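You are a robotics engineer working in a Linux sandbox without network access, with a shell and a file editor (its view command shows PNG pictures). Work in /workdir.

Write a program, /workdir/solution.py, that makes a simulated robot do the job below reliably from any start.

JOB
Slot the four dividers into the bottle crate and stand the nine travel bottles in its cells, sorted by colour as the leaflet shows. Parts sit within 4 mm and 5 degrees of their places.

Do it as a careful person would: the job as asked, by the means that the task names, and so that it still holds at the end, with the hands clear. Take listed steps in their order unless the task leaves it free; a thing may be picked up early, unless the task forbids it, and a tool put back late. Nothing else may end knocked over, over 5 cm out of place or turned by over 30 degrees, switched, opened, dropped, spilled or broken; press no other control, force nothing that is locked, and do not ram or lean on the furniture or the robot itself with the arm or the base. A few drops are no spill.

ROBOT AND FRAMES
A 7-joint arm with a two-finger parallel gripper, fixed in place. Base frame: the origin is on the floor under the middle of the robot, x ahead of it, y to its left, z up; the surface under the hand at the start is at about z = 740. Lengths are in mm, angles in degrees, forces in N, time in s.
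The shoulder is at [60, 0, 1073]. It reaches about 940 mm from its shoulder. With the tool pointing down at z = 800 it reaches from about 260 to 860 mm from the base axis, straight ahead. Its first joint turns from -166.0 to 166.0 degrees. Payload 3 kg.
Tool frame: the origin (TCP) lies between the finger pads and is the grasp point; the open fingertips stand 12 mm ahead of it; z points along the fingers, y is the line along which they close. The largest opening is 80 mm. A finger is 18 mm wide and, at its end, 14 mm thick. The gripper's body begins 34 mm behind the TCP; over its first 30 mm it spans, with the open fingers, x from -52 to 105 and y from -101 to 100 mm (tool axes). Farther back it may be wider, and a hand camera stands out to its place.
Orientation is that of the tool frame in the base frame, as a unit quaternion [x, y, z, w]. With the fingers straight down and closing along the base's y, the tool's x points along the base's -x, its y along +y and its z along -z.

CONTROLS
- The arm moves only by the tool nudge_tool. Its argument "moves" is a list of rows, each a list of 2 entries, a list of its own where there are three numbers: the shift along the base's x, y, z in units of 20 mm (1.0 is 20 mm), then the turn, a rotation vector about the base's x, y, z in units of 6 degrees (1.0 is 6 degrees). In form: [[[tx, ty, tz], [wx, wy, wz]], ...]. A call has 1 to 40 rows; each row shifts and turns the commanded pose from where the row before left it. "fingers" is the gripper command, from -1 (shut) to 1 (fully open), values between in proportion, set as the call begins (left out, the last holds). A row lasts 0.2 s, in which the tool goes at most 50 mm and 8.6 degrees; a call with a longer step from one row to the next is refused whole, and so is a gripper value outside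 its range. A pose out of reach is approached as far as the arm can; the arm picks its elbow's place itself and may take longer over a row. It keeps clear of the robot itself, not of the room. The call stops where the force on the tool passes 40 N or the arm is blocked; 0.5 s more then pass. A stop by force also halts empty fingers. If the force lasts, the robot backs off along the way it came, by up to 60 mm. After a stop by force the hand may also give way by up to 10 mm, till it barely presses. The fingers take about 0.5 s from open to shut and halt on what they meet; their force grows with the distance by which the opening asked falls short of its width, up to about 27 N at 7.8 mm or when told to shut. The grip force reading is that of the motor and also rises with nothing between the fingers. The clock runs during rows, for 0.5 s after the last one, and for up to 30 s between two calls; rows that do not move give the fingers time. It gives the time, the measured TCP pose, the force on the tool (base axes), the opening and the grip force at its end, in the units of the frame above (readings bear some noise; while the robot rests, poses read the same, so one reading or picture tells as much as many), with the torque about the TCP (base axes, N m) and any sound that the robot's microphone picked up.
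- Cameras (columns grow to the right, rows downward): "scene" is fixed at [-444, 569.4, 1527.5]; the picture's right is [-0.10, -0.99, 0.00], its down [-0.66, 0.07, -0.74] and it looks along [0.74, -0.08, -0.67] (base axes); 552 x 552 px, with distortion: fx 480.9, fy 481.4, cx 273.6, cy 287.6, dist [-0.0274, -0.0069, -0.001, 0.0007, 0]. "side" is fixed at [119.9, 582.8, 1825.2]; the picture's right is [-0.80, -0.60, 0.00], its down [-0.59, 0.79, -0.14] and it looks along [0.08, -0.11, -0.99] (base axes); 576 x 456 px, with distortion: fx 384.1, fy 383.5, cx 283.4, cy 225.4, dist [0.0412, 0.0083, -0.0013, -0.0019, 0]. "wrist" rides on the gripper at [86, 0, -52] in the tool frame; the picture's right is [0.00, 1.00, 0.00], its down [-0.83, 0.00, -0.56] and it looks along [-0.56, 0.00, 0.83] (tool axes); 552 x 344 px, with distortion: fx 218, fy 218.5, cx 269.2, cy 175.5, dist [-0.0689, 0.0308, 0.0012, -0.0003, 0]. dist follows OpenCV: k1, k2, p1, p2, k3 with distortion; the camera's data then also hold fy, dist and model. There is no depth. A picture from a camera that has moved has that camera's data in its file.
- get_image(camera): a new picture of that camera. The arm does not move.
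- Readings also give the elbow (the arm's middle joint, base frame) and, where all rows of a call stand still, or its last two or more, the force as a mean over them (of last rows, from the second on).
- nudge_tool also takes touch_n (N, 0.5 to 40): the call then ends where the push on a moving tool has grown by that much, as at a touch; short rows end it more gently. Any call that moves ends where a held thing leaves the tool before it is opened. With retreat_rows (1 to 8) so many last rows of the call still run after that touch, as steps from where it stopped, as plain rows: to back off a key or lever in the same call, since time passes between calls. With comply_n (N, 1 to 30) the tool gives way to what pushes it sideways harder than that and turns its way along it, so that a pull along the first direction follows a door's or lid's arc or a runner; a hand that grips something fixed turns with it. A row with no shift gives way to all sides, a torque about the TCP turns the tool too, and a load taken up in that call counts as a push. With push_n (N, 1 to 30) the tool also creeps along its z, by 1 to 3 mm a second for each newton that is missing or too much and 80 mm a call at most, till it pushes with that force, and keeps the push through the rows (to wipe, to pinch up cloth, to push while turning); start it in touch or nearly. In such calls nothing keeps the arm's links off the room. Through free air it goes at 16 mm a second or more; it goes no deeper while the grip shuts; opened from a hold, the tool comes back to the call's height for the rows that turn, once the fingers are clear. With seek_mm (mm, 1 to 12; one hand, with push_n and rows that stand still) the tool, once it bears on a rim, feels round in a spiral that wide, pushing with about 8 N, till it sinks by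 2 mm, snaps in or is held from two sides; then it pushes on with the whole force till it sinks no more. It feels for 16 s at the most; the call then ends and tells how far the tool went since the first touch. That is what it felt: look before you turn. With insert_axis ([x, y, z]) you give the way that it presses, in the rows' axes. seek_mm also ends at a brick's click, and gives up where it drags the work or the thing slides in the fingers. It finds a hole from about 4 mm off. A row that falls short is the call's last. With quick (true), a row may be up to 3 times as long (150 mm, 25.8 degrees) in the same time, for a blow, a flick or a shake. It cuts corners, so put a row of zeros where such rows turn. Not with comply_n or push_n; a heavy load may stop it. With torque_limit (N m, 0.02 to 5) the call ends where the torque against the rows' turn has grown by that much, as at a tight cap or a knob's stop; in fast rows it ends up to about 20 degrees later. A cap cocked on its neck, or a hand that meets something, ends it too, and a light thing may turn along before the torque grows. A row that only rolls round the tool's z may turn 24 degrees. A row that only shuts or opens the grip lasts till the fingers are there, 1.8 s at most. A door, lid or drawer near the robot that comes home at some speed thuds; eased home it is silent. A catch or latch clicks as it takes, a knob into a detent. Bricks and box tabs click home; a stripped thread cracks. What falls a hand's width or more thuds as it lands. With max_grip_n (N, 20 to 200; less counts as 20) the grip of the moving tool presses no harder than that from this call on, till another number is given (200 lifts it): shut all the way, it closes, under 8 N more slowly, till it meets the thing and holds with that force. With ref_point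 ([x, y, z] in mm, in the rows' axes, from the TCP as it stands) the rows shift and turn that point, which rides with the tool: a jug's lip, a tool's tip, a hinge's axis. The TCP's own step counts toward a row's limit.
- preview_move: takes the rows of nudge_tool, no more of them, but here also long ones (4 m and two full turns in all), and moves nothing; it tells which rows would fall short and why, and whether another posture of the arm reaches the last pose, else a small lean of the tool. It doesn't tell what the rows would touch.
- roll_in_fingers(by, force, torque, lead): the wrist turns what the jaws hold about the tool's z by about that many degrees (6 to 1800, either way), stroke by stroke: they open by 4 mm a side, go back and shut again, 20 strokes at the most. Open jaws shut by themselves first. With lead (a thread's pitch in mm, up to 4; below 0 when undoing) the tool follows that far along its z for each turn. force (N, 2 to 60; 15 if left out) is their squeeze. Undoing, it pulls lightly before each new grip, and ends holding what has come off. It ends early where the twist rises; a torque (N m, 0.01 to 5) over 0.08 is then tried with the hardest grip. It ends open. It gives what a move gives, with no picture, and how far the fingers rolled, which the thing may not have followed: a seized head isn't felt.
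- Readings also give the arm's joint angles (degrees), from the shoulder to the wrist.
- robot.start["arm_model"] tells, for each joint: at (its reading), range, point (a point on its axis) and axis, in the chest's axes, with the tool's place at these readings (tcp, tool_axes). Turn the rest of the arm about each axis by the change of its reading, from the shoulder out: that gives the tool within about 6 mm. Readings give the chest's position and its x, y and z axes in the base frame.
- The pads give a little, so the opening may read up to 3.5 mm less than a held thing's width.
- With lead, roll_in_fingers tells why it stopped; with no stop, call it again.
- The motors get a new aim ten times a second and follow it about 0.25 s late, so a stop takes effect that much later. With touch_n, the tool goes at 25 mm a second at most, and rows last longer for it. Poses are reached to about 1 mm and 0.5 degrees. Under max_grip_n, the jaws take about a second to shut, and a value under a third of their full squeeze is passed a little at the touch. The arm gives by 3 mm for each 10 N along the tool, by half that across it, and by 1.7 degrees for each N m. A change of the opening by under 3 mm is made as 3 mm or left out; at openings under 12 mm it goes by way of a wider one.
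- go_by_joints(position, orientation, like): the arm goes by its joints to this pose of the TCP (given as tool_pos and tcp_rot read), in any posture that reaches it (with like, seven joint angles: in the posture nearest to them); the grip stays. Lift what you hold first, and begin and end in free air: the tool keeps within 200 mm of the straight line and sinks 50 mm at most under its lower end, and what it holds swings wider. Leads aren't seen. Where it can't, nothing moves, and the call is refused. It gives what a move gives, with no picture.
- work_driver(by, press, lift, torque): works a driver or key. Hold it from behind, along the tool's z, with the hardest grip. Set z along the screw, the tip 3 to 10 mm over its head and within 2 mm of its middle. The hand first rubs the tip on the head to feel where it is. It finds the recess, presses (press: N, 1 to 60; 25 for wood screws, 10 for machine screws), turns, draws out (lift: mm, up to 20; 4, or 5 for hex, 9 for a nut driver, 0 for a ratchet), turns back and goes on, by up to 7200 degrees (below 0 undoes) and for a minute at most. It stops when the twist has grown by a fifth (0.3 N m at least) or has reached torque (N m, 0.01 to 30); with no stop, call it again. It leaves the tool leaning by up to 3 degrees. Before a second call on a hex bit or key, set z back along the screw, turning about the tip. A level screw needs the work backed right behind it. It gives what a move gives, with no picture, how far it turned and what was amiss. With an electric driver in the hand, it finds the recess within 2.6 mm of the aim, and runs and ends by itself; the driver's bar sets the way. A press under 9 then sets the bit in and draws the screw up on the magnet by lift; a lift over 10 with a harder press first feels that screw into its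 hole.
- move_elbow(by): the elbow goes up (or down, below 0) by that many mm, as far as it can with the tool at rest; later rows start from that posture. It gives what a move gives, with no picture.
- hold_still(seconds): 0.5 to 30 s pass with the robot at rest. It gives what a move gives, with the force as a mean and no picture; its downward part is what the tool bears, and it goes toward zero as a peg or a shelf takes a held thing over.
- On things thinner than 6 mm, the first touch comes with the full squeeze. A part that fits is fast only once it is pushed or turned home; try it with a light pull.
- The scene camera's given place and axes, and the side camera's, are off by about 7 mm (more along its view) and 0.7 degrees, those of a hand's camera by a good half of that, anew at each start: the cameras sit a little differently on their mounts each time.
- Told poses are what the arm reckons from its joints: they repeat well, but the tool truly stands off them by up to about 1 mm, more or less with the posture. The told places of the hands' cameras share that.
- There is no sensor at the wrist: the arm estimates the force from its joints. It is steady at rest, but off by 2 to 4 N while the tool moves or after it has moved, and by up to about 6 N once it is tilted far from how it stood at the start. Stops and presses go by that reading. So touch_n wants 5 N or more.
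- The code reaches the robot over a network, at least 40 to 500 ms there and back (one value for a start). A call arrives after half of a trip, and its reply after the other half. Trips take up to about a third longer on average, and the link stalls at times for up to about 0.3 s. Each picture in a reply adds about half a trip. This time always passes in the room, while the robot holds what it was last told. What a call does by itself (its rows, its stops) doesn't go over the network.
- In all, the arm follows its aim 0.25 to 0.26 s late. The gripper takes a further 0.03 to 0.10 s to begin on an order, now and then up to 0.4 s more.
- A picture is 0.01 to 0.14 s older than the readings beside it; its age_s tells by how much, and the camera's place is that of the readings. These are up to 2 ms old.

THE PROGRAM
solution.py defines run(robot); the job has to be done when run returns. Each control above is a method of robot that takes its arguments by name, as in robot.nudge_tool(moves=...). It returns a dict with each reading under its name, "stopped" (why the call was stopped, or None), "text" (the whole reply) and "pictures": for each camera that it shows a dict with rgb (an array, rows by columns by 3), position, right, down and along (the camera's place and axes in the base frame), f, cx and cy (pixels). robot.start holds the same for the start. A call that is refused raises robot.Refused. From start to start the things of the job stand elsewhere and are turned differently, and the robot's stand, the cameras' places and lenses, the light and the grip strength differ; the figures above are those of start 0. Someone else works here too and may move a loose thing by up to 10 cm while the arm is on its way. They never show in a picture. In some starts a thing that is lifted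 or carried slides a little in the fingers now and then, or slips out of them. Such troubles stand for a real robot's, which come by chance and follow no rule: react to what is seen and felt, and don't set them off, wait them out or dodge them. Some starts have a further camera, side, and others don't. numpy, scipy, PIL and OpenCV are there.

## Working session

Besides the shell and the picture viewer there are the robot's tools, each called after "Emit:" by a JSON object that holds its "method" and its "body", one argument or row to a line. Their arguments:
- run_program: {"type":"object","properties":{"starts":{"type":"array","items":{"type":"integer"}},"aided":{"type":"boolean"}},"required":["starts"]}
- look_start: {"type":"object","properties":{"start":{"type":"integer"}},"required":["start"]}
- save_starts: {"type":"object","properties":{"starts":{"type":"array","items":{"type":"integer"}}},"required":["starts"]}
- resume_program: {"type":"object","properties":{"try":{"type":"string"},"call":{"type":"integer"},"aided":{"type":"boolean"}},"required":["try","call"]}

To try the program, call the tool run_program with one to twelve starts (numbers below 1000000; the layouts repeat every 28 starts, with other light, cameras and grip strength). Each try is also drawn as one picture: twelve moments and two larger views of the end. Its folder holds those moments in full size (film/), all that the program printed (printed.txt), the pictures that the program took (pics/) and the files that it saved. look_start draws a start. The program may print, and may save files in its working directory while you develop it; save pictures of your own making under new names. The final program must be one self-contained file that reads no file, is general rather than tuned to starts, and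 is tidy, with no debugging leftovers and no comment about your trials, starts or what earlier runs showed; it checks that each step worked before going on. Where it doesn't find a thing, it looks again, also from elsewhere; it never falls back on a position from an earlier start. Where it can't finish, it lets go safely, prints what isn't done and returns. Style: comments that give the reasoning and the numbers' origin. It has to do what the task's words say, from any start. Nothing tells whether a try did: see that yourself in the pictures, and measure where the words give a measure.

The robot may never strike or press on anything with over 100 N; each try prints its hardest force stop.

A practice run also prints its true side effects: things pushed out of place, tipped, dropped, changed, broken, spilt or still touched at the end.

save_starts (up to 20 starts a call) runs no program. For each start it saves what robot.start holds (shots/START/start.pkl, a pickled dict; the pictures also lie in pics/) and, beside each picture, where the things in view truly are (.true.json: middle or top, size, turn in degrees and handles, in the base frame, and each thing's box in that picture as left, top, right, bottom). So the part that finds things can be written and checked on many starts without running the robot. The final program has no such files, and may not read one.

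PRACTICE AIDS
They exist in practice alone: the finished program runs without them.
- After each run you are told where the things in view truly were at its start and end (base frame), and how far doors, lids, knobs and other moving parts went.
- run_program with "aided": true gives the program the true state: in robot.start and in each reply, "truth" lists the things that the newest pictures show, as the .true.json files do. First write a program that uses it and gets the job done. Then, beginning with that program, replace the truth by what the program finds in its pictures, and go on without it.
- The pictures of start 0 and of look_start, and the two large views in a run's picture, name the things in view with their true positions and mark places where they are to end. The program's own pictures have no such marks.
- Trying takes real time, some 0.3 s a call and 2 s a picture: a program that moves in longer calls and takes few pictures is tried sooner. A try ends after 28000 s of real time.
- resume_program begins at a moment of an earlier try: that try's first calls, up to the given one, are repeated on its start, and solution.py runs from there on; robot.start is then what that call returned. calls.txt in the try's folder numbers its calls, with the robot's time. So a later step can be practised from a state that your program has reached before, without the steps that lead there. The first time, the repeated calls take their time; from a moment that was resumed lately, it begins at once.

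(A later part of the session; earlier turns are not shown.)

```bash
cd /workdir; cat src/00_head.py src/10_geom.py src/20_shapes.py src/30_view.py
```

```text
"""Slot the four dividers into the bottle crate and stand the nine bottles in its cells.

The program keeps a 3-D model of everything on the table and fits it to pictures of the
wrist camera. It looks again before every grip and after every step, and takes its next
step from what it has seen, so that moved, slipped and fallen things are dealt with in the
same way as those that lie about at the start.

Lengths are in mm, angles in degrees, forces in N. A pose is a 4 x 4 matrix in the base frame.
"""
import copy
import functools
import itertools
from collections import Counter, namedtuple

import cv2
import numpy as np
from scipy import ndimage
from scipy.spatial import ConvexHull
from scipy.spatial.transform import Rotation

# The leaflet: long dividers, short dividers, then one colour of bottle after the other,
# each in its column, from left to right as seen from the crate's labelled side.
DIVIDERS = ("long", "short")
COLOURS = ("pink", "teal", "orange")
# The places in the order of filling. A finger does not fit between two bottles, so a column's
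# middle cell comes last: until then it has room for a finger.
PLACES = [(kind, side) for kind in DIVIDERS for side in (1, -1)] + [(kind, row) for kind in COLOURS for row in (1, -1, 0)]

NOMINAL_TABLE = 740.0   # from the robot's description; measured anew on the crate


class Trouble(Exception):
    """A step did not go as planned; the program looks again and plans anew."""


# ---------------------------------------------------------------------------- poses

X, Y, Z = np.eye(3)
inverse = np.linalg.inv


def pose(position=(0, 0, 0), rotation=None):
    result = np.eye(4)
    result[:3, 3] = position
    if rotation is not None:
        result[:3, :3] = rotation
    return result


def shift(x=0.0, y=0.0, z=0.0):
    return pose((x, y, z))


def turn(axis, angle):
    return pose(rotation=Rotation.from_rotvec(np.radians(angle) * np.asarray(axis, float)).as_matrix())


def upright(x, y, z, yaw):
    return shift(x, y, z) @ turn(Z, yaw)


def apply(frame, points):
    return np.asarray(points, float) @ frame[:3, :3].T + frame[:3, 3]


def rotation_vector(frame):
    return Rotation.from_matrix(frame[:3, :3]).as_rotvec(degrees=True)


def step_pose(step):
    """The pose for six numbers: a shift and a rotation vector."""
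    return pose(step[:3], Rotation.from_rotvec(step[3:], degrees=True).as_matrix())


def step_between(start, end):
    """Shift and rotation vector from one pose to another, in the base's axes."""
    return np.r_[end[:3, 3] - start[:3, 3], rotation_vector(end @ inverse(start))]


def stepped(start, step):
    """The pose that is reached by such a step."""
    return shift(*(start[:3, 3] + step[:3])) @ step_pose(np.r_[0, 0, 0, step[3:]]) @ pose(rotation=start[:3, :3])


def gap_between(start, end):
    """Distance and angle between two poses."""
    step = step_between(start, end)
    return np.linalg.norm(step[:3]), np.linalg.norm(step[3:])


def heading(vector):
    return np.degrees(np.arctan2(vector[1], vector[0]))


def wrap(angle, period=360.0):
    return (angle + period / 2) % period - period / 2


def tilt_of(frame):
    """Angle between a frame's z and the vertical."""
    return np.degrees(np.arccos(np.clip(frame[2, 2], -1, 1)))


def unit(vectors):
    return vectors / np.maximum(np.linalg.norm(vectors, axis=-1, keepdims=True), 1e-9)


def lattice(*axes):
    """All combinations of the given values, one in each row."""
    return np.stack(np.meshgrid(*axes, indexing="ij"), -1).reshape(-1, len(axes)).astype(float)


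def pointing_down(position, yaw, lean=0.0):
    """A tool pose with the fingers down and the camera looking toward the heading `yaw`.

    At a lean of 34 the camera looks straight down; at 0 the fingers do.
    """
    return upright(*position, yaw) @ turn(Y, 180 + lean)


# ---------------------------------------------------------------------------- shapes

class Convex:
    """A convex solid, given by its corners."""

    def __init__(self, corners):
        self.corners = np.asarray(corners, float)
        planes = np.unique(ConvexHull(self.corners).equations.round(5), axis=0)
        self.normals, self.offsets = planes[:, :3], planes[:, 3]
        self.centre = self.corners.mean(0)
        self.radius = np.linalg.norm(self.corners - self.centre, axis=1).max()

    def distance(self, points):
        """Below 0 inside; outside never more than the true distance."""
        return (points @ self.normals.T + self.offsets).max(-1)

    def hides(self, eye, points, margin):
        """Whether the solid, grown by `margin`, lies between the eye and each point."""
        start = self.normals @ eye + self.offsets - margin
        rate = (points - eye) @ self.normals.T
        crossing = -start / np.where(np.abs(rate) < 1e-9, 1e-9, rate)
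        enter = np.where(rate < 0, crossing, 0).max(-1)
        leave = np.where(rate >= 0, crossing, 1).min(-1)
        return enter < leave

    def surface(self, spacing):
        """Points on all edges and faces, at most `spacing` apart."""
        points = []
        for a, b, c in self.corners[ConvexHull(self.corners).simplices]:
            n = int(max(np.linalg.norm(b - a), np.linalg.norm(c - a), np.linalg.norm(c - b)) / spacing) + 1
            weights = lattice(range(n + 1), range(n + 1)) / n
            points.append(a + weights[weights.sum(1) < 1.001] @ np.array([b - a, c - a]))
        points = np.vstack([self.corners] + points)
        return points[np.unique((points / (0.7 * spacing)).round(), axis=0, return_index=True)[1]]


@functools.lru_cache(maxsize=256)
def skin_of(parts):
    """Points on the surface of some convex parts, closer together on the small ones."""
    return np.vstack([part.surface(np.clip(part.radius / 7, 4, 25)) for part in parts])


def box(xs, ys, zs):
    return Convex(lattice(xs, ys, zs))


def both(half):
    return (-half, half)


def outline_of(corners, eye, spacing):
    """Points along a convex solid's outline as seen from the eye, and their directions.

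    The directions run so that the solid lies on their right in a picture.
    """
    along = unit(corners.mean(0) - eye)
    right = unit(np.cross(along, [0.31, 0.57, 0.76]))
    seen = (corners - eye) @ np.c_[right, np.cross(along, right), along]
    flat = (seen[:, :2] / np.maximum(seen[:, 2:], 1.0)).astype(np.float32)
    ring = corners[cv2.convexHull(1000 * flat, returnPoints=False).ravel()]
    return along_line(np.vstack([ring, ring[:1]]), spacing)


def along_line(line, spacing):
    """Evenly spaced points on a polyline, and its direction at each."""
    line = np.asarray(line, float)
    pieces = np.diff(line, axis=0)
    ends = np.r_[0, np.cumsum(np.linalg.norm(pieces, axis=1))]
    count = max(1, round(ends[-1] / spacing))
    at = (np.arange(count) + 0.5) * ends[-1] / count
    piece = np.clip(np.searchsorted(ends, at) - 1, 0, len(pieces) - 1)
    directions = unit(pieces[piece])
    return line[piece] + (at - ends[piece])[:, None] * directions, directions


class Thing:
    """Something in the room: convex parts in a frame of its own, and that frame's pose.

    `edges` gives what a camera at `eye` (in the thing's frame) should see of it, as a list of
    (points, directions, colour class on the right of the direction or None).
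    """

    parts = ()
    colour = None
    GROUND = False  # whether it is so low that it hides nothing and the hand may come close to it
    HAZE = 0.0      # by how much glare may make its outline seem to swell or shrink

    def __init__(self, frame):
        self.frame = frame

    @property
    def position(self):
        return self.frame[:3, 3]

    @property
    def stands(self):
        return tilt_of(self.frame) < 8

    @property
    def skin(self):
        return apply(self.frame, skin_of(self.parts))

    def at(self, frame):
        """A copy in another pose."""
        twin = copy.copy(self)
        twin.frame = frame
        return twin

    def distance(self, points):
        local = apply(inverse(self.frame), points)
        return np.min([part.distance(local) for part in self.parts], axis=0)

    def hides(self, eye, points, margin=0.0):
        back = inverse(self.frame)
        eye, points = apply(back, eye), apply(back, points)
        hidden = np.zeros(len(points), bool)
        rays = unit(points - eye)
        for part in self.parts:
            near = np.linalg.norm(np.cross(rays, part.centre - eye), axis=1) < part.radius + 2 * abs(margin)
            if near.any():
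                hidden[near] |= part.hides(eye, points[near], margin)
        return hidden

    def edges(self, eye, spacing):
        return [(*outline_of(self.parts[0].corners, eye, spacing), self.colour)]


class Table:
    """As much of the table top as was seen."""

    def __init__(self, points):
        self.height = NOMINAL_TABLE
        self.low, self.high = points[:, :2].min(0), points[:, :2].max(0)
        ring = points[ConvexHull(points[:, :2]).vertices, :2]
        self.outline = Convex([(x, y, z) for x, y in ring for z in both(1e4)])

    def inset(self, points):
        """How far inside the table's edge points lie, given by x and y."""
        return -self.outline.distance(np.c_[points[:, :2], np.zeros(len(points))])


class Board(Thing):
    """A parts board; its frame lies in the middle of its underside."""

    HALF, HEIGHT, GROUND = 128.0, 8.0, True
    parts = (box(both(HALF), both(HALF), (0, HEIGHT)),)
    colour = "board"


class Leaflet(Thing):
    """The leaflet's stand; its frame lies in the middle of the sheet's foot, y to the back."""

    HALF, RUN, HEIGHT = 210.0, 150.0, 265.0
    SHEET = np.array([(-HALF, 0, 0), (HALF, 0, 0), (HALF, RUN, HEIGHT), (-HALF, RUN, HEIGHT)])
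    parts = (Convex(np.vstack([SHEET, lattice(both(HALF + 3), (-5, 188), [0])])),)     # with its base plate
    colour = "neutral"

    def edges(self, eye, spacing):
        return [(*outline_of(self.SHEET, eye, 2 * spacing), self.colour)]


class Crate(Thing):
    """The crate; its frame lies in the middle of its underside, with the label toward -y.

    All sizes were measured in pictures. The grooves lie half a pitch to either side of the
    middle, and the cells a whole pitch apart.
    """

    HALF_X, HALF_Y, HEIGHT, WALL, FLOOR = 100.8, 69.3, 54.0, 10.8, 9.0
    PITCH_X, PITCH_Y, GROOVE_WIDTH = 61.0, 40.0, 4.4
    OUTSIDE = box(both(HALF_X), both(HALF_Y), (0, HEIGHT))
    parts = (box((HALF_X - WALL, HALF_X), both(HALF_Y), (0, HEIGHT)),
             box((-HALF_X, WALL - HALF_X), both(HALF_Y), (0, HEIGHT)),
             box(both(HALF_X), (HALF_Y - WALL, HALF_Y), (0, HEIGHT)),
             box(both(HALF_X), (-HALF_Y, WALL - HALF_Y), (0, HEIGHT)),
             box(both(HALF_X), both(HALF_Y), (0, FLOOR)))
    colour = "wood"

    def edges(self, eye, spacing):
        points, directions = outline_of(self.OUTSIDE.corners, eye, spacing)
        # Contact shadows blur the foot, so only the rim and the upright corners count.
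        result = [(points[points[:, 2] > 8], directions[points[:, 2] > 8], self.colour)]
        walls = ((0, self.HALF_X, self.HALF_Y, self.PITCH_Y), (90, self.HALF_Y, self.HALF_X, self.PITCH_X))
        for (angle, out, side, pitch), back in itertools.product(walls, (0, 180)):
            wall = shift(z=self.HEIGHT) @ turn(Z, angle + back)
            face, end = out - self.WALL, side - self.WALL - 2
            near, far = (pitch - self.GROOVE_WIDTH) / 2, (pitch + self.GROOVE_WIDTH) / 2
            lines = [[(face, a, 0), (face, b, 0)] for a, b in ((-end, -far - 2), (2 - near, near - 2), (far + 2, end))]
            if apply(inverse(wall), eye)[0] > out + 15:
                lines.append([(out, 2 - side, 0), (out, side - 2, 0)])
            result += [(*along_line(apply(wall, line), spacing), None) for line in lines]
        return result

    @property
    def rim(self):
        """Points along the middle of the walls' tops."""
        corners = lattice(both(self.HALF_X - self.WALL / 2), both(self.HALF_Y - self.WALL / 2), [self.HEIGHT])
        return apply(self.frame, along_line(corners[[0, 1, 3, 2, 0]], 10)[0])

    def place(self, kind, index):
        """The pose in which a part belongs; see PLACES."""
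        if kind == "long":
            return self.frame @ shift(0, index * self.PITCH_Y / 2, self.FLOOR + Divider.HEIGHT)
        if kind == "short":
            return self.frame @ upright(index * self.PITCH_X / 2, 0, self.FLOOR + Divider.HEIGHT, 90)
        column = COLOURS.index(kind) - 1
        return self.frame @ shift(column * self.PITCH_X, index * self.PITCH_Y, self.FLOOR + Bottle.HALF)


class Divider(Thing):
    """A divider; its frame lies in the middle of its upper edge, x along it and z up."""

    HEIGHT, THICKNESS, CHAMFER = 70.0, 3.0, 2.0
    LENGTHS = {"long": 188.0, "short": 125.0}
    SLOTS = {"long": (Crate.PITCH_X / 2, -HEIGHT / 4), "short": (Crate.PITCH_Y / 2, -HEIGHT * 3 / 4)}   # their middles
    SPINE = lattice((0, 30, -30), [0], [-HEIGHT / 2])
    STANDING = HEIGHT       # its frame's height over what it stands on
    colour = "neutral"

    def __init__(self, frame, kind):
        super().__init__(frame)
        self.kind, self.half = kind, self.LENGTHS[kind] / 2
        self.name = kind + " divider"
        self.foot = lattice(both(self.half), [0], [-self.HEIGHT])
        ends = lattice(both(self.half), both(self.THICKNESS / 2), (self.CHAMFER - self.HEIGHT, -self.CHAMFER))
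        rims = lattice(both(self.half - self.CHAMFER), both(self.THICKNESS / 2), (-self.HEIGHT, 0))
        self.parts = (Convex(np.vstack([ends, rims])),)

    def ring(self, out):
        """Points in its plane, so far outside its outline."""
        corners = lattice(both(self.half + out), [0], (-self.HEIGHT - out, out))
        return along_line(corners[[0, 1, 3, 2, 0]], 12)[0]

    def edges(self, eye, spacing):
        """Seen edge-on, only the 3 mm of its lower corner tell where along itself it is, so they count several times."""
        result = super().edges(eye, spacing)
        if abs(eye[0]) > self.half and abs(eye[1]) < 0.2 * eye[2]:
            side = np.sign(eye[0])
            corner = lattice([side * self.half], np.linspace(-0.6, 0.6, 6), [self.CHAMFER - self.HEIGHT])
            result.append((corner, np.tile(-side * Y, (len(corner), 1)), self.colour))
        return result


class Rack(Thing):
    """The pair of rails in which a divider stood; its frame lies in the middle of its underside."""

    HEIGHT, GROUND = 14.0, True

    def __init__(self, divider):
        super().__init__(divider.frame @ shift(z=-Divider.HEIGHT))
        self.parts = (box(both(0.6 * divider.half), both(8), (0, self.HEIGHT)),)


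def oblong(scale, z, count=32):
    """A ring round a bottle: a superellipse of 52 x 30 mm, shrunk by `scale`."""
    angle = np.arange(count) * 2 * np.pi / count
    x, y = np.cos(angle), np.sin(angle)
    size = scale / (np.abs(x) ** 2.7 + np.abs(y) ** 2.7) ** (1 / 2.7)
    return np.c_[26 * x * size, 15 * y * size, np.full(count, z)]


class Bottle(Thing):
    """A bottle; its frame lies in its middle, x along its width and z toward the cap."""

    HALF, WIDTH, THICKNESS, SHOULDER = 66.5, 52.0, 30.0, 42.7
    PROFILE = ((0.83, -HALF), (0.975, 4 - HALF), (0.975, SHOULDER), (0.945, 58.5), (0.87, 66.2))   # as seen
    HAZE = 0.8
    LABEL = (19.3, 11.5, -47.0, 27.0)    # x and y of its upright edges, its foot and its top
    SKIN = np.vstack([oblong(*ring) for ring in PROFILE])
    SPINE = lattice([0], [0], (0, 30, -30))
    STANDING = HALF
    foot = lattice(both(20), [0], [-HALF])
    parts = (Convex(np.vstack([oblong(*ring, 16) for ring in ((1, -HALF), (1, HALF - 10), (0.9, HALF))])),)

    def __init__(self, frame, colour):
        super().__init__(frame)
        self.kind = self.colour = colour
        self.name = f"{colour} bottle"

    def edges(self, eye, spacing):
        points, directions = outline_of(self.SKIN, eye, spacing)
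        body, cap = points[:, 2] < self.SHOULDER - 2, points[:, 2] > self.SHOULDER + 2
        result = [(points[cap], directions[cap], "neutral")]
        if self.colour == "orange":     # the others have no label that is paler than their body
            half, depth, foot, top = self.LABEL
            body &= (np.abs(points[:, 0]) > half + 1) | (points[:, 2] < foot - 3) | (points[:, 2] > top + 3)
            for x, y in lattice(both(half), both(depth)):
                if unit(eye[:2] - (x, y)) @ unit(np.array([x / 3, y])) > 0.1:
                    result.append((*along_line([(x, y, foot), (x, y, top)][::1 if x * y > 0 else -1], spacing), self.colour))
        result.append((points[body], directions[body], self.colour))
        for ring, colour in ((self.PROFILE[2], self.colour), (self.PROFILE[-1], None)):
            ring = oblong(*ring)
            points, directions = along_line(np.vstack([ring, ring[:1]]), 0.7 * spacing)
            facing = np.sum(np.cross(directions, Z) * unit(eye - points), axis=1) > 0.2
            if colour or eye[2] > self.HALF + 15:
                result.append((points[facing], directions[facing], colour))
        return result


@functools.lru_cache(maxsize=None)
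def finger_parts(opening):
    inner = opening / 2
    tip = lattice(both(9), (inner, inner + 14), (-7, 12))
    root = np.vstack([lattice(both(9), (inner + 7, inner + 15), [-7]),
                      lattice(both(10.5), (inner + 12, inner + 27), (-34, -22))])
    return tuple(Convex(corners * [1, side, 1]) for corners in (tip, root) for side in (-1, 1))


class Hand(Thing):
    """The gripper in the tool frame, as described and as measured in side views."""

    WIDEST = 80.0
    HOUSING = box(both(21), both(101), (-112, -34))
    REST = (box((-53, -21), both(22), (-84, -44)),       # the box on the housing's back
            box((74, 108), both(16), (-82, -42)),        # the camera
            box((21, 80), both(8), (-100, -64)),         # its bracket
            box(both(45), both(45), (-260, -100)),       # the wrist
            box(both(45), (-90, -45), (-152, -108)))     # its handle

    def __init__(self, frame, opening, whole=True):
        """Unless `whole`, only the parts that the wrist camera can see."""
        super().__init__(frame)
        self.fingers = finger_parts(round(opening))
        self.parts = self.fingers + (self.HOUSING,) + (self.REST if whole else ())


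# ---------------------------------------------------------------------------- pictures

CLASSES = COLOURS + ("table", "board", "wood", "tan", "neutral")


def ramp(values, zero, one):
    return np.clip((values - zero) / (one - zero), 0, 1)


class View:
    """A picture of the wrist camera, with its colour classes; `riders` are the hand and what it holds."""

    def __init__(self, picture, lens, riders):
        self.told = pose(picture["position"], np.c_[picture["right"], picture["down"], picture["along"]])
        self.lens, self.riders = lens, riders
        self.focal = np.array([picture["f"], picture.get("fy", picture["f"])])
        self.middle = np.array([picture["cx"], picture["cy"]])
        self.distortion = np.asarray(picture.get("dist", np.zeros(5)), float)
        rgb = picture["rgb"].astype(np.float32)
        self.size = np.array(rgb.shape[1::-1])
        self.rgb = cv2.GaussianBlur(rgb, (0, 0), 0.7)
        self.classes = self.classify(np.log(cv2.GaussianBlur(rgb, (0, 0), 1.0) + 4))
        self.masked = None

    def classify(self, logs):
        """For each colour class a map from 0 to 1.

        Ratios of red and blue to green hardly change in a shadow. They are taken relative to
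        the green table top, which cancels the colour cast. The bounds lie midway between
        the clusters that the things form in that plane.
        """
        red, blue = logs[..., 0] - logs[..., 1], logs[..., 2] - logs[..., 1]
        greenish = (red < -0.04) & (red > -0.3) & (blue < 0) & (blue > -0.33) & (logs[..., 1] > 4.3)
        if self.lens.table_colour:
            reference = self.lens.table_colour
        elif greenish.any():
            reference = tuple(np.median(plane[greenish]) for plane in (red, blue))
        else:
            reference = (-0.15, -0.15)
        if greenish.mean() > 0.1:
            self.lens.table_colour = reference
        red, blue = red - reference[0], blue - reference[1]
        bright = ramp(logs[..., 0] - np.percentile(logs[..., 1], 75), -0.55, -0.35)   # unlike the crate's inside
        lit = ramp(logs.max(-1), 3.0, 3.5)
        warm = ramp(red, 0.31, 0.38) * ramp(blue + 0.25 * red, 0.08, -0.02)
        pale = ramp(red, 0.06, 0.12) * ramp(red, 0.38, 0.31)
        tint = red - blue
        return {"table": ramp(red, -0.14, -0.08) * ramp(red, 0.12, 0.06) * ramp(blue, 0.14, 0.08) * lit,
                "teal": ramp(red, -0.10, -0.20) * lit,
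                "pink": ramp(red, 0.36, 0.48) * ramp(blue + 0.25 * red, 0.02, 0.12) * lit,
                "orange": warm * ramp(tint, 0.75, 0.95) * bright,
                "wood": warm,
                "tan": warm,
                "board": pale * ramp(tint, 0.27, 0.35) * ramp(blue + 1.5 * red, 0.03, 0.13) * lit,
                "neutral": pale * ramp(tint, 0.35, 0.27) * lit,
                "light": logs[..., 1] / np.log(256)}

    @property
    def frame(self):
        return self.told @ self.lens.correction

    @property
    def eye(self):
        return self.frame[:3, 3]

    def project(self, points):
        """Pixels for points of the base frame, and whether each lies in the picture."""
        seen = apply(inverse(self.frame), points)
        flat = seen[..., :2] / np.maximum(seen[..., 2:], 1e-3)
        limit = 1.3 * np.linalg.norm(self.size / 2 / self.focal)
        ahead = np.linalg.norm(flat, axis=-1) < limit
        x, y = np.moveaxis(np.clip(flat, -limit, limit), -1, 0)
        k1, k2, p1, p2, k3 = self.distortion
        r2 = x * x + y * y
        radial = 1 + r2 * (k1 + r2 * (k2 + r2 * k3))
        bent = np.stack([x * radial + 2 * p1 * x * y + p2 * (r2 + 2 * x * x),
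                         y * radial + p1 * (r2 + 2 * y * y) + 2 * p2 * x * y], -1)
        pixels = bent * self.focal + self.middle
        return pixels, ahead & np.all((pixels > 2) & (pixels < self.size - 3), axis=-1)

    def sees(self, points, things=(), margin=1.5):
        """Pixels for the points, and whether each is in the picture with nothing before it."""
        pixels, visible = self.project(points)
        eye = self.eye
        for thing in things:
            visible[visible] = ~thing.hides(eye, points[visible], margin)
        for rider in self.riders:
            visible[visible] = ~rider.hides(eye, points[visible], 2.0)
        return pixels, visible

    def covered_by(self, thing, parts):
        """The pixels that some convex parts of a thing cover."""
        mask = np.zeros(self.size[::-1], np.uint8)
        for part in parts:
            pixels, _ = self.project(apply(thing.frame, skin_of((part,))))
            cv2.fillConvexPoly(mask, cv2.convexHull(pixels.round().astype(np.int32)), 1)
        return mask

    def set_apart(self, crate):
        """Leave as tan only the warm colours that the crate does not account for."""
        covered = cv2.dilate(self.covered_by(crate, [Crate.OUTSIDE]), np.ones((7, 7)))
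        self.classes["tan"] = self.classes["wood"] * (1 - covered)

    def keep_to_table(self, table, leaflet):
        """Leave as grey only the neutral colours that are seen against the table, not the leaflet or the floor."""
        pixels = lattice(*(np.arange(1.5, length, 4) for length in self.size))
        flat = cv2.undistortPoints((pixels[:, None] - self.middle) / self.focal, np.eye(3), self.distortion)[:, 0]
        rays = np.c_[flat, np.ones(len(flat))] @ self.frame[:3, :3].T
        ground = self.eye + rays * (table.height - self.eye[2]) / np.minimum(rays[:, 2:], -1e-3)
        bare = (table.inset(ground) > 0) & ~(leaflet.hides(self.eye, ground, 10) if leaflet else np.False_)
        bare = bare.reshape(len(np.arange(1.5, self.size[0], 4)), -1).T.astype(np.float32)
        self.classes["grey"] = self.classes["neutral"] * cv2.resize(bare, self.size)

    def read(self, points, names):
        """Colour classes where distant points appear, and whether they do appear, clear of the hand."""
        if self.masked is None:
            covered = sum(self.covered_by(rider, rider.parts) for rider in self.riders)
            self.masked = cv2.dilate(covered, np.ones((13, 13))) > 0
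        pixels, inside = self.project(points)
        column, row = np.moveaxis(np.clip(pixels + 0.5, 0, self.size - 1).astype(int), -1, 0)
        return np.array([self.classes[name][row, column] for name in names]), inside & ~self.masked[row, column]

    def find_edges(self, pixels, normals, reach, colour):
        """How far along its normal each edge lies from its pixel, and how clear it is (0 to 1).

        `colour`, if given, is the class expected behind the edge and not in front of it.
        """
        offsets = np.arange(-reach - 2, reach + 2.1, 0.5)
        line = (pixels[:, None] + offsets[:, None] * normals[:, None]).astype(np.float32)
        sideways = (normals[:, None, ::-1] * [1.2, -1.2]).astype(np.float32)
        profile = sum(cv2.remap(self.rgb, line + k * sideways, None, cv2.INTER_CUBIC, borderMode=cv2.BORDER_REPLICATE)
                      for k in (-1, 0, 1)) / 3
        slope = np.linalg.norm(np.gradient(profile, 0.5, axis=1), axis=-1)
        clarity = slope / (profile.mean(-1) + 30)
        clarity = (clarity / (clarity + 0.06))[:, 4:-4]
        if colour:
            share = cv2.remap(self.classes[colour], line, None, cv2.INTER_LINEAR)
            clarity *= 0.35 + 0.65 * share[:, :-8] * (1 - share[:, 8:])
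        before, here, after = slope[:, 3:-5], slope[:, 4:-4], slope[:, 5:-3]
        clarity *= (here >= before) & (here > after) & (here > 2.5)
        best = np.argmax(clarity * np.exp(-0.5 * (offsets[4:-4] / reach) ** 2), axis=1)
        pick = np.arange(len(best)), best
        vertex = 0.25 * (before - after)[pick] / np.minimum((before - 2 * here + after)[pick], -1e-6)
        return offsets[4:-4][best] + np.clip(vertex, -0.25, 0.25), clarity[pick]


class Lens:
    """What is learnt about the wrist camera: its true place on its mount, and its colour cast."""

    def __init__(self):
        self.correction = np.eye(4)
        self.table_colour = None
```

```bash
cd /workdir; cat src/35_fit.py src/40_find.py
```

```text
# ---------------------------------------------------------------------------- fitting shapes to edges

# How far a fit may move a thing, as standard deviations along and about the thing's own axes.
NEARBY = (10, 10, 10, 8, 8, 15)
UPRIGHT = (10, 10, 4, 0.3, 0.3, 15)
SLIDING = (30, 30, 0.01, 0.001, 0.001, 20)
IN_RACK = (30, 30, 0.5, 3, 0.1, 20)     # a divider may lean by some 3 degrees between its rails
IN_PLACE = (3, 3, 4, 1.5, 1.5, 4)
SEATED = (3, 3, 0.3, 0.2, 0.2, 4)
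# These count in the base's and in the tool's axes. Flat pads fix a part sideways; along them it can slide and swing.
RESTING = (10, 10, 1, 0.5, 0.5, 15)
GRIPPED = {Divider: (3, 0.8, 0.8, 0.1, 0.2, 0.3), Bottle: (1.5, 0.7, 0.3, 0.2, 0.2, 3)}
SLID = {Divider: (4, 0.8, 3, 0.1, 2, 0.3), Bottle: (3, 0.7, 3, 0.5, 1, 3)}


def match_edges(thing, view, others, reach):
    """Pair the thing's visible edges with those in the picture, up to `reach` pixels away.

    Gives the points (base frame), how many pixels each moves across its edge for a mm along
    the base's axes, the pixels it is off, and the edges' clarity and colour class.
    """
    eye = view.eye
    spacing = np.clip(np.linalg.norm(thing.position - eye) / 50, 2.5, 8)
    groups = thing.edges(apply(inverse(thing.frame), eye), spacing)
    if reach > 5:   # from afar, edges with no colour to tell them by are too easily mixed up
        groups = [group for group in groups if group[2]]
    points = apply(thing.frame, np.vstack([group[0] for group in groups]))
    directions = np.vstack([group[1] for group in groups]) @ thing.frame[:3, :3].T
    colours = np.concatenate([np.full(len(group[0]), group[2] or "") for group in groups])
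    # Points are drawn toward the eye a little, so that what touches the thing does not hide it.
    lifted = points + 3 * unit(eye - points)
    pixels, visible = view.sees(lifted, [other for other in others if other is not thing], 1.0)
    visible[visible] = ~thing.hides(eye, lifted[visible], -0.7)
    points, directions, pixels, colours = points[visible], directions[visible], pixels[visible], colours[visible]
    rates = (view.project(points[:, None] + 0.1 * np.eye(3))[0] - pixels[:, None]) / 0.1
    normals = unit(np.einsum("ni,nij->nj", directions, rates))[:, ::-1] * [1, -1]
    off, clarity = np.zeros(len(points)), np.zeros(len(points))
    for colour in set(colours):
        same = colours == colour
        off[same], clarity[same] = view.find_edges(pixels[same], normals[same], reach, colour)
    return points, np.einsum("nij,nj->ni", rates, normals), off, clarity, colours


def influence(frame, points, rates):
    """How the pixels follow a small shift and turn along a frame's own axes."""
    lever = np.radians(np.cross(points - frame[:3, 3], rates))
    return np.c_[rates @ frame[:3, :3], lever @ frame[:3, :3]]


def edge_weights(off, clarity, reach):
    """Wrong pairings are many, so their pull falls off fast beyond a third of the reach."""
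    return clarity / (1 + (off / max(0.5, reach / 3)) ** 2) ** 2


def fit(thing, views, others, freedom, reaches=(8, 5, 3, 2, 2), about=None):
    """Move the thing till its edges lie on those in the views; gives the share that then do.

    It is held to its pose as loosely as `freedom` says, along and about the axes of the frame `about` or its own.
    """
    handle = about = thing.frame if about is None else about
    mount = inverse(about) @ thing.frame
    # Two more unknowns take up the haze of body and cap, which would else be taken for a change in distance.
    stiffness = np.diag(1 / np.square(np.r_[freedom, 1, 1]))
    step, share = np.zeros(8), 0.0
    for reach in reaches:
        matches = [match_edges(thing, view, others, reach) for view in views]
        points, rates, off, clarity, colours = (np.concatenate(column) for column in zip(*matches))
        if len(points) < 8:
            return 0.0
        haze = thing.HAZE * np.linalg.norm(rates, axis=1) + 0.3     # and 0.3 pixels of blur
        rows = np.c_[influence(handle, points, rates), haze * np.isin(colours, COLOURS), haze * (colours == "neutral")]
        strayed = inverse(about) @ handle
        strayed = np.r_[strayed[:3, 3], rotation_vector(strayed), 0, 0]
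        step[:6] = 0
        for _ in range(4):
            weighted = rows.T * edge_weights(off - rows @ step, clarity, reach)
            step = np.linalg.solve(weighted @ rows + stiffness, weighted @ off - stiffness @ strayed)
        handle = handle @ step_pose(step[:6])
        thing.frame = handle @ mount
        share = np.mean((np.abs(off - rows @ step) < 1.0) & (clarity > 0.1))
    return share


def calibrate(lens, crate, views, others):
    """Find the wrist camera's true place from views of the crate with the tool turned about.

    The unknowns are the camera's place on its mount (told to about 4 mm and 0.4 degrees), the
    crate's place on the level table, and a small error of the arm for each view.
    """
    spread = np.r_[[4] * 3, [0.5] * 3, 30, 30, 10, 0.001, 0.001, 20, ([0.3] * 3 + [0.03] * 3) * len(views)]
    for reach in (14, 10, 6, 4, 3, 2, 2):
        blocks, offs, clarities = [], [], []
        for index, view in enumerate(views):
            points, rates, off, clarity, _ = match_edges(crate, view, others, reach)
            block = np.zeros((len(points), len(spread)))
            block[:, :6] = block[:, 12 + 6 * index:18 + 6 * index] = -influence(view.frame, points, rates)
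            block[:, 6:12] = influence(crate.frame, points, rates)
            blocks.append(block), offs.append(off), clarities.append(clarity)
        rows, off, clarity = np.vstack(blocks), np.concatenate(offs), np.concatenate(clarities)
        strayed = np.r_[lens.correction[:3, 3], rotation_vector(lens.correction), np.zeros(len(spread) - 6)]
        step = np.zeros(len(spread))
        for _ in range(4):
            weighted = rows.T * 4 * edge_weights(off - rows @ step, clarity, reach)
            step = np.linalg.solve(weighted @ rows + np.diag(spread ** -2), weighted @ off - strayed / spread ** 2)
        lens.correction = lens.correction @ step_pose(step[:6])
        crate.frame = crate.frame @ step_pose(step[6:12])
    return np.mean((np.abs(off - rows @ step) < 1.0) & (clarity > 0.1))


# ---------------------------------------------------------------------------- finding things

def poll(views, points, names, screens=()):
    """For each colour class, the share of the views that show it where each point appears.

    A view has no say on a point that one of the `screens` hides from it. Points that few
    views see come out low in all classes.
    """
    total, count = np.zeros((len(names), len(points)), np.float32), np.zeros(len(points), np.float32)
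    for view in views:
        classes, visible = view.read(points, names)
        for screen in screens:
            visible[visible] = ~screen.hides(view.eye, points[visible], -0.5)
        total += classes * visible
        count += visible
    return dict(zip(names, total / np.maximum(count + 0.3, 1.3)))


class Plan:
    """A map of the table top and what is above it, on a square grid."""

    def __init__(self, low, high, cell):
        self.low, self.cell = np.asarray(low, float), cell
        self.xs, self.ys = (np.arange(a, b, cell) for a, b in zip(low, high))

    def poll(self, views, heights, names, screens=()):
        """Shares of colour classes, indexed by x, y and, for several heights, height."""
        shape = (len(self.xs), len(self.ys)) + np.shape(heights)
        shares = poll(views, lattice(self.xs, self.ys, np.atleast_1d(heights)), names, screens)
        return {name: share.reshape(shape) for name, share in shares.items()}

    def match(self, layers, reach, yaws, count=1, apart=50.0):
        """The best places for a pattern, as (score, x, y, yaw).

        Each layer is a map and a function of the pattern's own x and y that tells where that
        map counts; the score is the sum of the maps' means over those regions.
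        """
        span = np.arange(-int(reach / self.cell), int(reach / self.cell) + 1) * self.cell
        dx, dy = np.meshgrid(span, span, indexing="ij")
        scores = []
        for yaw in np.radians(yaws):
            x, y = dx * np.cos(yaw) + dy * np.sin(yaw), dy * np.cos(yaw) - dx * np.sin(yaw)
            kernels = [region(x, y).astype(np.float32) for _, region in layers]
            scores.append(sum(cv2.filter2D(layer, -1, kernel / kernel.sum(), borderType=cv2.BORDER_CONSTANT)
                              for (layer, _), kernel in zip(layers, kernels)))
        best, which = np.max(scores, axis=0), np.argmax(scores, axis=0)
        places = []
        for _ in range(count):
            i, j = np.unravel_index(best.argmax(), best.shape)
            places.append((best[i, j], self.xs[i], self.ys[j], yaws[which[i, j]]))
            best[np.hypot(self.xs[:, None] - self.xs[i], self.ys - self.ys[j]) < apart] = -np.inf
        return places


def band(half_x, half_y, inner, outer):
    """The region between two distances from a rectangle's outline, counted outward."""
    def region(x, y):
        distance = np.maximum(np.abs(x) - half_x, np.abs(y) - half_y)
        return (distance > inner) & (distance <= outer)
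    return region


def find_table(views):
    plan = Plan((-1000, -1000), (1001, 1001), 20.0)
    green = ndimage.binary_opening(plan.poll(views, NOMINAL_TABLE, ["table"])["table"] > 0.5, np.ones((3, 3)))
    return Table(lattice(plan.xs, plan.ys)[green.ravel()]) if green.any() else None


def find_crate(views, plan, table):
    """The crate: a wooden rim with no wood round it. Its labelled side is not told yet."""
    wood = plan.poll(views, table + Crate.HEIGHT, ["wood"])["wood"]
    size = Crate.HALF_X, Crate.HALF_Y
    (score, x, y, yaw), = plan.match([(wood, band(*size, -12, 0)), (-wood, band(*size, 6, 26))],
                                     160, np.arange(0, 180, 4))
    return Crate(upright(x, y, table, yaw)) if score > 0.2 else None


def face_label(crate, views, others):
    """Turn the crate's frame to its label; tells whether the label could be seen.

    The label has a bar for each column in the colour of its bottles, as the leaflet sorts them.
    """
    bars = lattice([-1, 0, 1], np.arange(-18, 19, 6), np.arange(26, 44, 2))
    points = np.c_[bars[:, 0] * Crate.PITCH_X + bars[:, 1], np.full(len(bars), -Crate.HALF_Y), bars[:, 2]]
    scores = []
    for frame in (crate.frame, crate.frame @ turn(Z, 180)):
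        facing = [view for view in views if unit(apply(inverse(frame), view.eye) + Crate.HALF_Y * Y)[1] < -0.15]
        shares = poll(facing, apply(frame, points), COLOURS[:2], others)
        scores.append(shares["pink"][bars[:, 0] == -1].mean() + shares["teal"][bars[:, 0] == 0].mean())
    if scores[1] > scores[0]:
        crate.frame = crate.frame @ turn(Z, 180)
    return max(scores) > 0.05 + 2 * min(scores)


def find_boards(views, plan, table):
    shares = plan.poll(views, table + Board.HEIGHT, ["board", "table"])
    contrast = shares["board"] - shares["table"]
    size = Board.HALF, Board.HALF
    places = plan.match([(contrast, band(*size, -40, 0)), (-contrast, band(*size, 0, 20))],
                        215, np.arange(0, 90, 3), count=2, apart=2 * Board.HALF)
    return [Board(upright(x, y, table, yaw)) for score, x, y, yaw in places if score > 0.6]


def find_leaflet(views, plan, table):
    """The leaflet: the foot of a pale sheet, with bare table before it and at its two ends."""
    shares = plan.poll(views, table, ["neutral", "table"])
    contrast = shares["neutral"] - shares["table"]
    half = Leaflet.HALF
    layers = [(contrast, lambda x, y: (np.abs(x) < half) & (y > 0) & (y < 25)),
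              (-contrast, lambda x, y: (np.abs(x) < half) & (y < 0) & (y > -25)),
              (contrast / 2, lambda x, y: (np.abs(np.abs(x) - half + 15) < 15) & (y > 0) & (y < 25)),
              (-contrast / 2, lambda x, y: (np.abs(np.abs(x) - half - 15) < 15) & (y > 0) & (y < 25))]
    (score, x, y, yaw), = plan.match(layers, half + 35, np.arange(0, 360, 3))
    return Leaflet(upright(x, y, table, yaw)) if score > 1.2 else None


def divider_quality(divider, views, others):
    """How well the views show grey all along the divider's upper part and none past its ends."""
    xs = np.r_[-divider.half - 12, np.linspace(8 - divider.half, divider.half - 8, 12), divider.half + 12]
    points = lattice(xs, [0], (-3, -12, -24))
    screens = [other for other in others if other is not divider]
    grey = poll(views, apply(divider.frame, points), ["neutral"], screens)["neutral"].reshape(len(xs), -1).mean(1)
    return grey[1:-1].reshape(6, 2).mean(1).min() - 0.7 * grey[[0, -1]].max()


def find_dividers(views, table, wanted, others):
    """Dividers that stand in their racks: thin grey lines at the height of their upper edges."""
    plan, top = Plan(table.low - 40, table.high + 40, 3.0), table.height + Board.HEIGHT + Divider.HEIGHT
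    grey = plan.poll(views, top - 4, ["neutral"], others)["neutral"]
    candidates = []
    for kind in DIVIDERS:
        half = Divider.LENGTHS[kind] / 2
        layers = [(grey, band(half, 0, -9, plan.cell * 0.6)),
                  (-0.6 * grey, band(half, 0, 7, 16)),
                  (-0.4 * grey, lambda x, y: (np.abs(np.abs(x) - half - 17) < 13) & (np.abs(y) < 3))]
        for _, x, y, yaw in plan.match(layers, half + 32, np.arange(0, 180, 2), wanted[kind] and 6, apart=30):
            divider = Divider(upright(x, y, top, yaw), kind)
            share = fit(divider, views, others, IN_RACK, (6, 4, 3, 2))
            candidates.append((share * divider_quality(divider, views, others), divider))
    found = []
    for quality, divider in sorted(candidates, key=lambda entry: -entry[0]):
        middle = apply(divider.frame, lattice((-30, 0, 30), [0], [-20]))
        needed = sum(other.kind == divider.kind for other in found) < wanted[divider.kind]
        free = table.inset(middle).min() > 0 and all(other.distance(middle).min() > 10 for other in found + others)
        if quality > 0.15 and needed and free:
            found.append(divider)
    return found


# Points just inside a bottle's body and cap, at which a guess of its pose is tested.
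BODY_POINTS = np.vstack([oblong(0.75, z, 8) for z in np.linspace(-60, 36, 6)])
CAP_POINTS = np.vstack([oblong(0.75, z, 8) for z in (50, 62)])

# How much each colour class speaks for a body or a cap being where it is seen. Ground speaks
# against it, but less so where a bottle can look like it: teal at a glancing angle like the
# table, and the orange bottles' white label like a board.
EVIDENCE = {"pink": {"pink": 1.2, "table": -1.5, "board": -1.5, "wood": -0.7},
            "teal": {"teal": 2.0, "table": -0.5, "board": -1.5, "wood": -0.7},
            "orange": {"orange": 1.5, "tan": 1.5, "wood": -0.5, "table": -1.5, "board": -0.7},
            "cap": {"neutral": 1.0, "table": -1.0, "board": -1.0, "wood": -1.0, "pink": -0.5, "teal": -0.5}}


def evidence(shares, name):
    return sum(weight * shares[seen] for seen, weight in EVIDENCE[name].items())


def bottle_evidence(bottle, views, others):
    """What speaks for a body of each colour, and for a cap, where the bottle is thought to be."""
    screens = [other for other in others if other is not bottle]
    trunk = bottle.at(bottle.frame @ shift(z=Bottle.SHOULDER - Bottle.HALF))   # it may hide its own cap
    body = poll(views, apply(bottle.frame, BODY_POINTS), CLASSES, screens)
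    cap = poll(views, apply(bottle.frame, CAP_POINTS), CLASSES, screens + [trunk])
    return {name: evidence(cap if name == "cap" else body, name).mean() for name in EVIDENCE}


def bottle_quality(bottle, share, views, others):
    """From 0 to 1, given the share of its edges that fit.

    A cap takes on some colour from what is near it, so it only has to be no ground.
    """
    seen = bottle_evidence(bottle, views, others)
    return share * np.sqrt(ramp(seen[bottle.colour], 0, 0.6)) * ramp(seen["cap"], -0.5, 0.1)


def is_borne(bottle, table, others):
    """Whether a bottle reaches down to the table or a board, or else lies on the crate."""
    skin = bottle.skin
    bearers = [other for other in others if isinstance(other, (Crate, Divider))]
    return (-6 < skin[:, 2].min() - table.height < Board.HEIGHT + 8
            or any(-6 < bearer.distance(skin).min() < 6 for bearer in bearers))


def best_bottle(views, guesses, colour, table, others, freedom=NEARBY):
    """Fit a bottle from the guessed poses in turn; gives the best one's quality and that bottle."""
    best = (0.0, None)
    for frame in guesses:
        bottle = Bottle(frame, colour)
        share = fit(bottle, views, others, freedom, (6, 4, 3, 2, 2))
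        middle = apply(bottle.frame, lattice([0], [0], (-40, -20, 0, 20, 40)))
        if is_borne(bottle, table, others) and all(other.distance(middle).min() > 3 for other in others):
            best = max(best, (bottle_quality(bottle, share, views, others), bottle), key=lambda entry: entry[0])
        if best[0] > 0.8:
            break
    return best


def find_standing_bottles(views, table, wanted, others):
    """Bottles that stand on the table, on a board or in the crate, found by their white caps."""
    plan, middle = Plan(table.low, table.high, 4.0), table.height + Board.HEIGHT / 2 + Bottle.HALF
    caps = evidence(plan.poll(views, middle + Bottle.HALF - 10, CLASSES, others), "cap")
    layers = [(caps, band(21, 11, -30, 0)), (-0.5 * caps, band(26, 15, 6, 22))]
    found = []
    for score, x, y, yaw in plan.match(layers, 60, np.arange(0, 180, 15), count=18, apart=30):
        guess = Bottle(upright(x, y, middle, yaw), None)
        seen = bottle_evidence(guess, views, others + found)
        colour = max(COLOURS, key=seen.get)
        if score > 0.5 and seen[colour] > 0 and sum(other.colour == colour for other in found) < wanted[colour]:
            guesses = [guess.frame @ turn(Z, angle) for angle in (0, 60, 120)]
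            quality, bottle = best_bottle(views, guesses, colour, table, others + found, UPRIGHT)
            if quality > 0.3:
                found.append(bottle)
    return found


def fallen_attitudes():
    """The ways a bottle can lean or lie, on a side or on an edge, with its foot at height 0."""
    frames = [turn(Z, yaw) @ turn(Y, tilt) @ turn(Z, roll)
              for yaw in range(0, 360, 12) for tilt in (25, 45, 65, 90) for roll in (0, 90)]
    return [shift(z=-apply(frame, Bottle.SKIN)[:, 2].min()) @ frame for frame in frames]


def guess_fallen_bottle(views, spot, colour, others):
    """The likeliest poses, a few, of a bottle that rests on a level near the spot and lies over it."""
    cell = 5.0
    plan, heights = Plan(spot[:2] - 125, spot[:2] + 126, cell), spot[2] + np.arange(0, 155, cell)
    shares = plan.poll(views, heights, CLASSES, others)
    volumes = evidence(shares, colour), evidence(shares, "cap")
    points = lattice(plan.xs, plan.ys, heights)
    for thing in others:
        taken = thing.distance(points).reshape(volumes[0].shape) < 0
        volumes[0][taken] = volumes[1][taken] = -1
    places = spot + lattice(np.arange(-50, 51, cell), np.arange(-50, 51, cell), (0, 2 * cell))
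    guesses = []
    for attitude in fallen_attitudes():
        score = 0
        for volume, probes, weight in zip(volumes, (BODY_POINTS, CAP_POINTS), (0.7, 0.3)):
            cells = ((places[:, None] + apply(attitude, probes) - points[0]) / cell).round().astype(int)
            score = score + weight * volume[tuple(np.moveaxis(cells, -1, 0))].mean(1)
        guesses.append((score.max(), shift(*places[score.argmax()]) @ attitude))
    guesses.sort(key=lambda guess: -guess[0])
    chosen = []
    for score, frame in guesses:
        unlike = all(frame[:3, 2] @ other[:3, 2] < 0.9 or abs(frame[:3, 0] @ other[:3, 0]) < 0.7 for other in chosen)
        if score > max(0.15, guesses[0][0] - 0.2) and unlike and len(chosen) < 4:
            chosen.append(frame)
    return chosen


def locate_bottle(views, spot, colour, table, others):
    """The fallen bottle that best explains its colour at a spot, and before it its quality."""
    high = spot[2] > table.height + Divider.HEIGHT    # then it may lie on top of the dividers
    floors = table.height + np.array([0, Crate.FLOOR + Divider.HEIGHT - 5][:1 + high])
    guesses = [guess for floor in floors for guess in guess_fallen_bottle(views, np.r_[spot[:2], floor], colour, others)]
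    quality, bottle = best_bottle(views, guesses, colour, table, others)
    if bottle:      # poses moved by a cap's length, or turned end for end, are easily mixed up
        guesses = [bottle.frame @ turn(X, flip) @ shift(z=along) for flip in (0, 180) for along in (0, -20, -10, 20)]
        quality, bottle = best_bottle(views, guesses, colour, table, others)
    return quality, bottle


def face_slots(divider, views, others):
    """Turn a fallen divider's frame the right way up, which only its slots tell: they show as dark lines."""
    x, z = Divider.SLOTS[divider.kind]
    points = lattice(np.add.outer(both(x), (0, -7, 7)).ravel(), [0], z + np.arange(-12, 13, 4))
    frames = [divider.frame, divider.frame @ shift(z=-Divider.HEIGHT) @ turn(Y, 180)]
    light = [poll(views, apply(frame, points), ["light"], others)["light"].reshape(2, 3, -1) for frame in frames]
    divider.frame = frames[np.argmax([np.median(seen[:, 1:].min(1) - seen[:, 0]) for seen in light])]


def plate_quality(divider, views, others):
    """How well the views show grey inside a fallen divider's outline and none round it."""
    inner, outer = (poll(views, apply(divider.frame, divider.ring(out)), ["grey"], others)["grey"] for out in (-5, 5))
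    return inner.mean() - outer.mean()


def locate_divider(views, spot, kind, table, others):
    """The fallen divider that best explains the grey at a spot, and before it its quality.

    It can lie in any attitude, so a swarm of poses is drawn at random, and the best are bred with ever smaller changes.
    """
    cell, divider, random = 4.0, Divider(np.eye(4), kind), np.random.default_rng(0)
    plan, heights = Plan(spot[:2] - 150, spot[:2] + 151, cell), table.height + np.arange(-8, 150, cell)
    grey = plan.poll(views, heights, ["grey"], others)["grey"] * (heights > table.height - 5)
    corner, lift = np.r_[plan.low, heights[0]], Divider.HEIGHT / 2 * Z

    def mean_grey(turns, places, out):
        points = np.einsum("nij,pj->inp", turns.as_matrix(), divider.ring(out) + lift) + (places - corner).T[..., None]
        return ndimage.map_coordinates(grey, points / cell, order=1).mean(1)

    best = (0.0, None)
    for slope in (10, 45):
        turns = Rotation.from_euler("xyz", random.normal((90, 0, 0), (slope, slope / 2, 180), (4000, 3)), degrees=True)
        places = random.normal(spot, (35, 35, 15), (4000, 3))
        for spread in (12, 9, 7, 5, 3, 2, 1, 0):
            parents = np.argsort(0.8 * mean_grey(turns, places, 6) - mean_grey(turns, places, -5))[:100].repeat(40)
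            turns = Rotation.from_rotvec(random.normal(0, spread, (4000, 3)), degrees=True) * turns[parents]
            places = random.normal(places[parents], spread)
        found = divider.at(pose(places[0], turns[0].as_matrix()) @ shift(*lift))
        quality = fit(found, views, others, NEARBY, (6, 4, 3, 2, 2)) * ramp(plate_quality(found, views, others), 0, 0.5)
        if quality > best[0]:
            face_slots(found, views, others)
            best = (quality, found)
    return best


def find_fallen_parts(views, table, kind, count, others):
    """Parts that lie or lean. Places where all views agree on their colour are tried, the clearest first."""
    plan = Plan(table.low - 20, table.high + 20, 10.0)
    columns, heights = lattice(plan.xs, plan.ys), table.height + np.arange(15, 125, 15)
    if kind in DIVIDERS:
        locate, heat = locate_divider, plan.poll(views, heights - 10, ["grey"], others)["grey"] ** 2
    else:
        locate, heat = locate_bottle, np.clip(evidence(plan.poll(views, heights, CLASSES, others), kind), 0, None)
    heat = ndimage.gaussian_filter(heat, (1.2, 1.2, 0.7)).reshape(len(columns), -1)
    heat[table.inset(columns) < -30] = 0
    found = []
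    for _ in range(count + 3):
        if heat.max() < 0.08 or len(found) == count:
            break
        column, level = np.unravel_index(heat.argmax(), heat.shape)
        quality, part = locate(views, np.r_[columns[column], heights[level]], kind, table, others + found)
        tried = columns[[column]]
        if quality > 0.4:
            found.append(part)
            tried = part.skin[:, :2]
        heat[np.linalg.norm(columns[:, None] - tried, axis=-1).min(1) < 30] = 0
    return found
```

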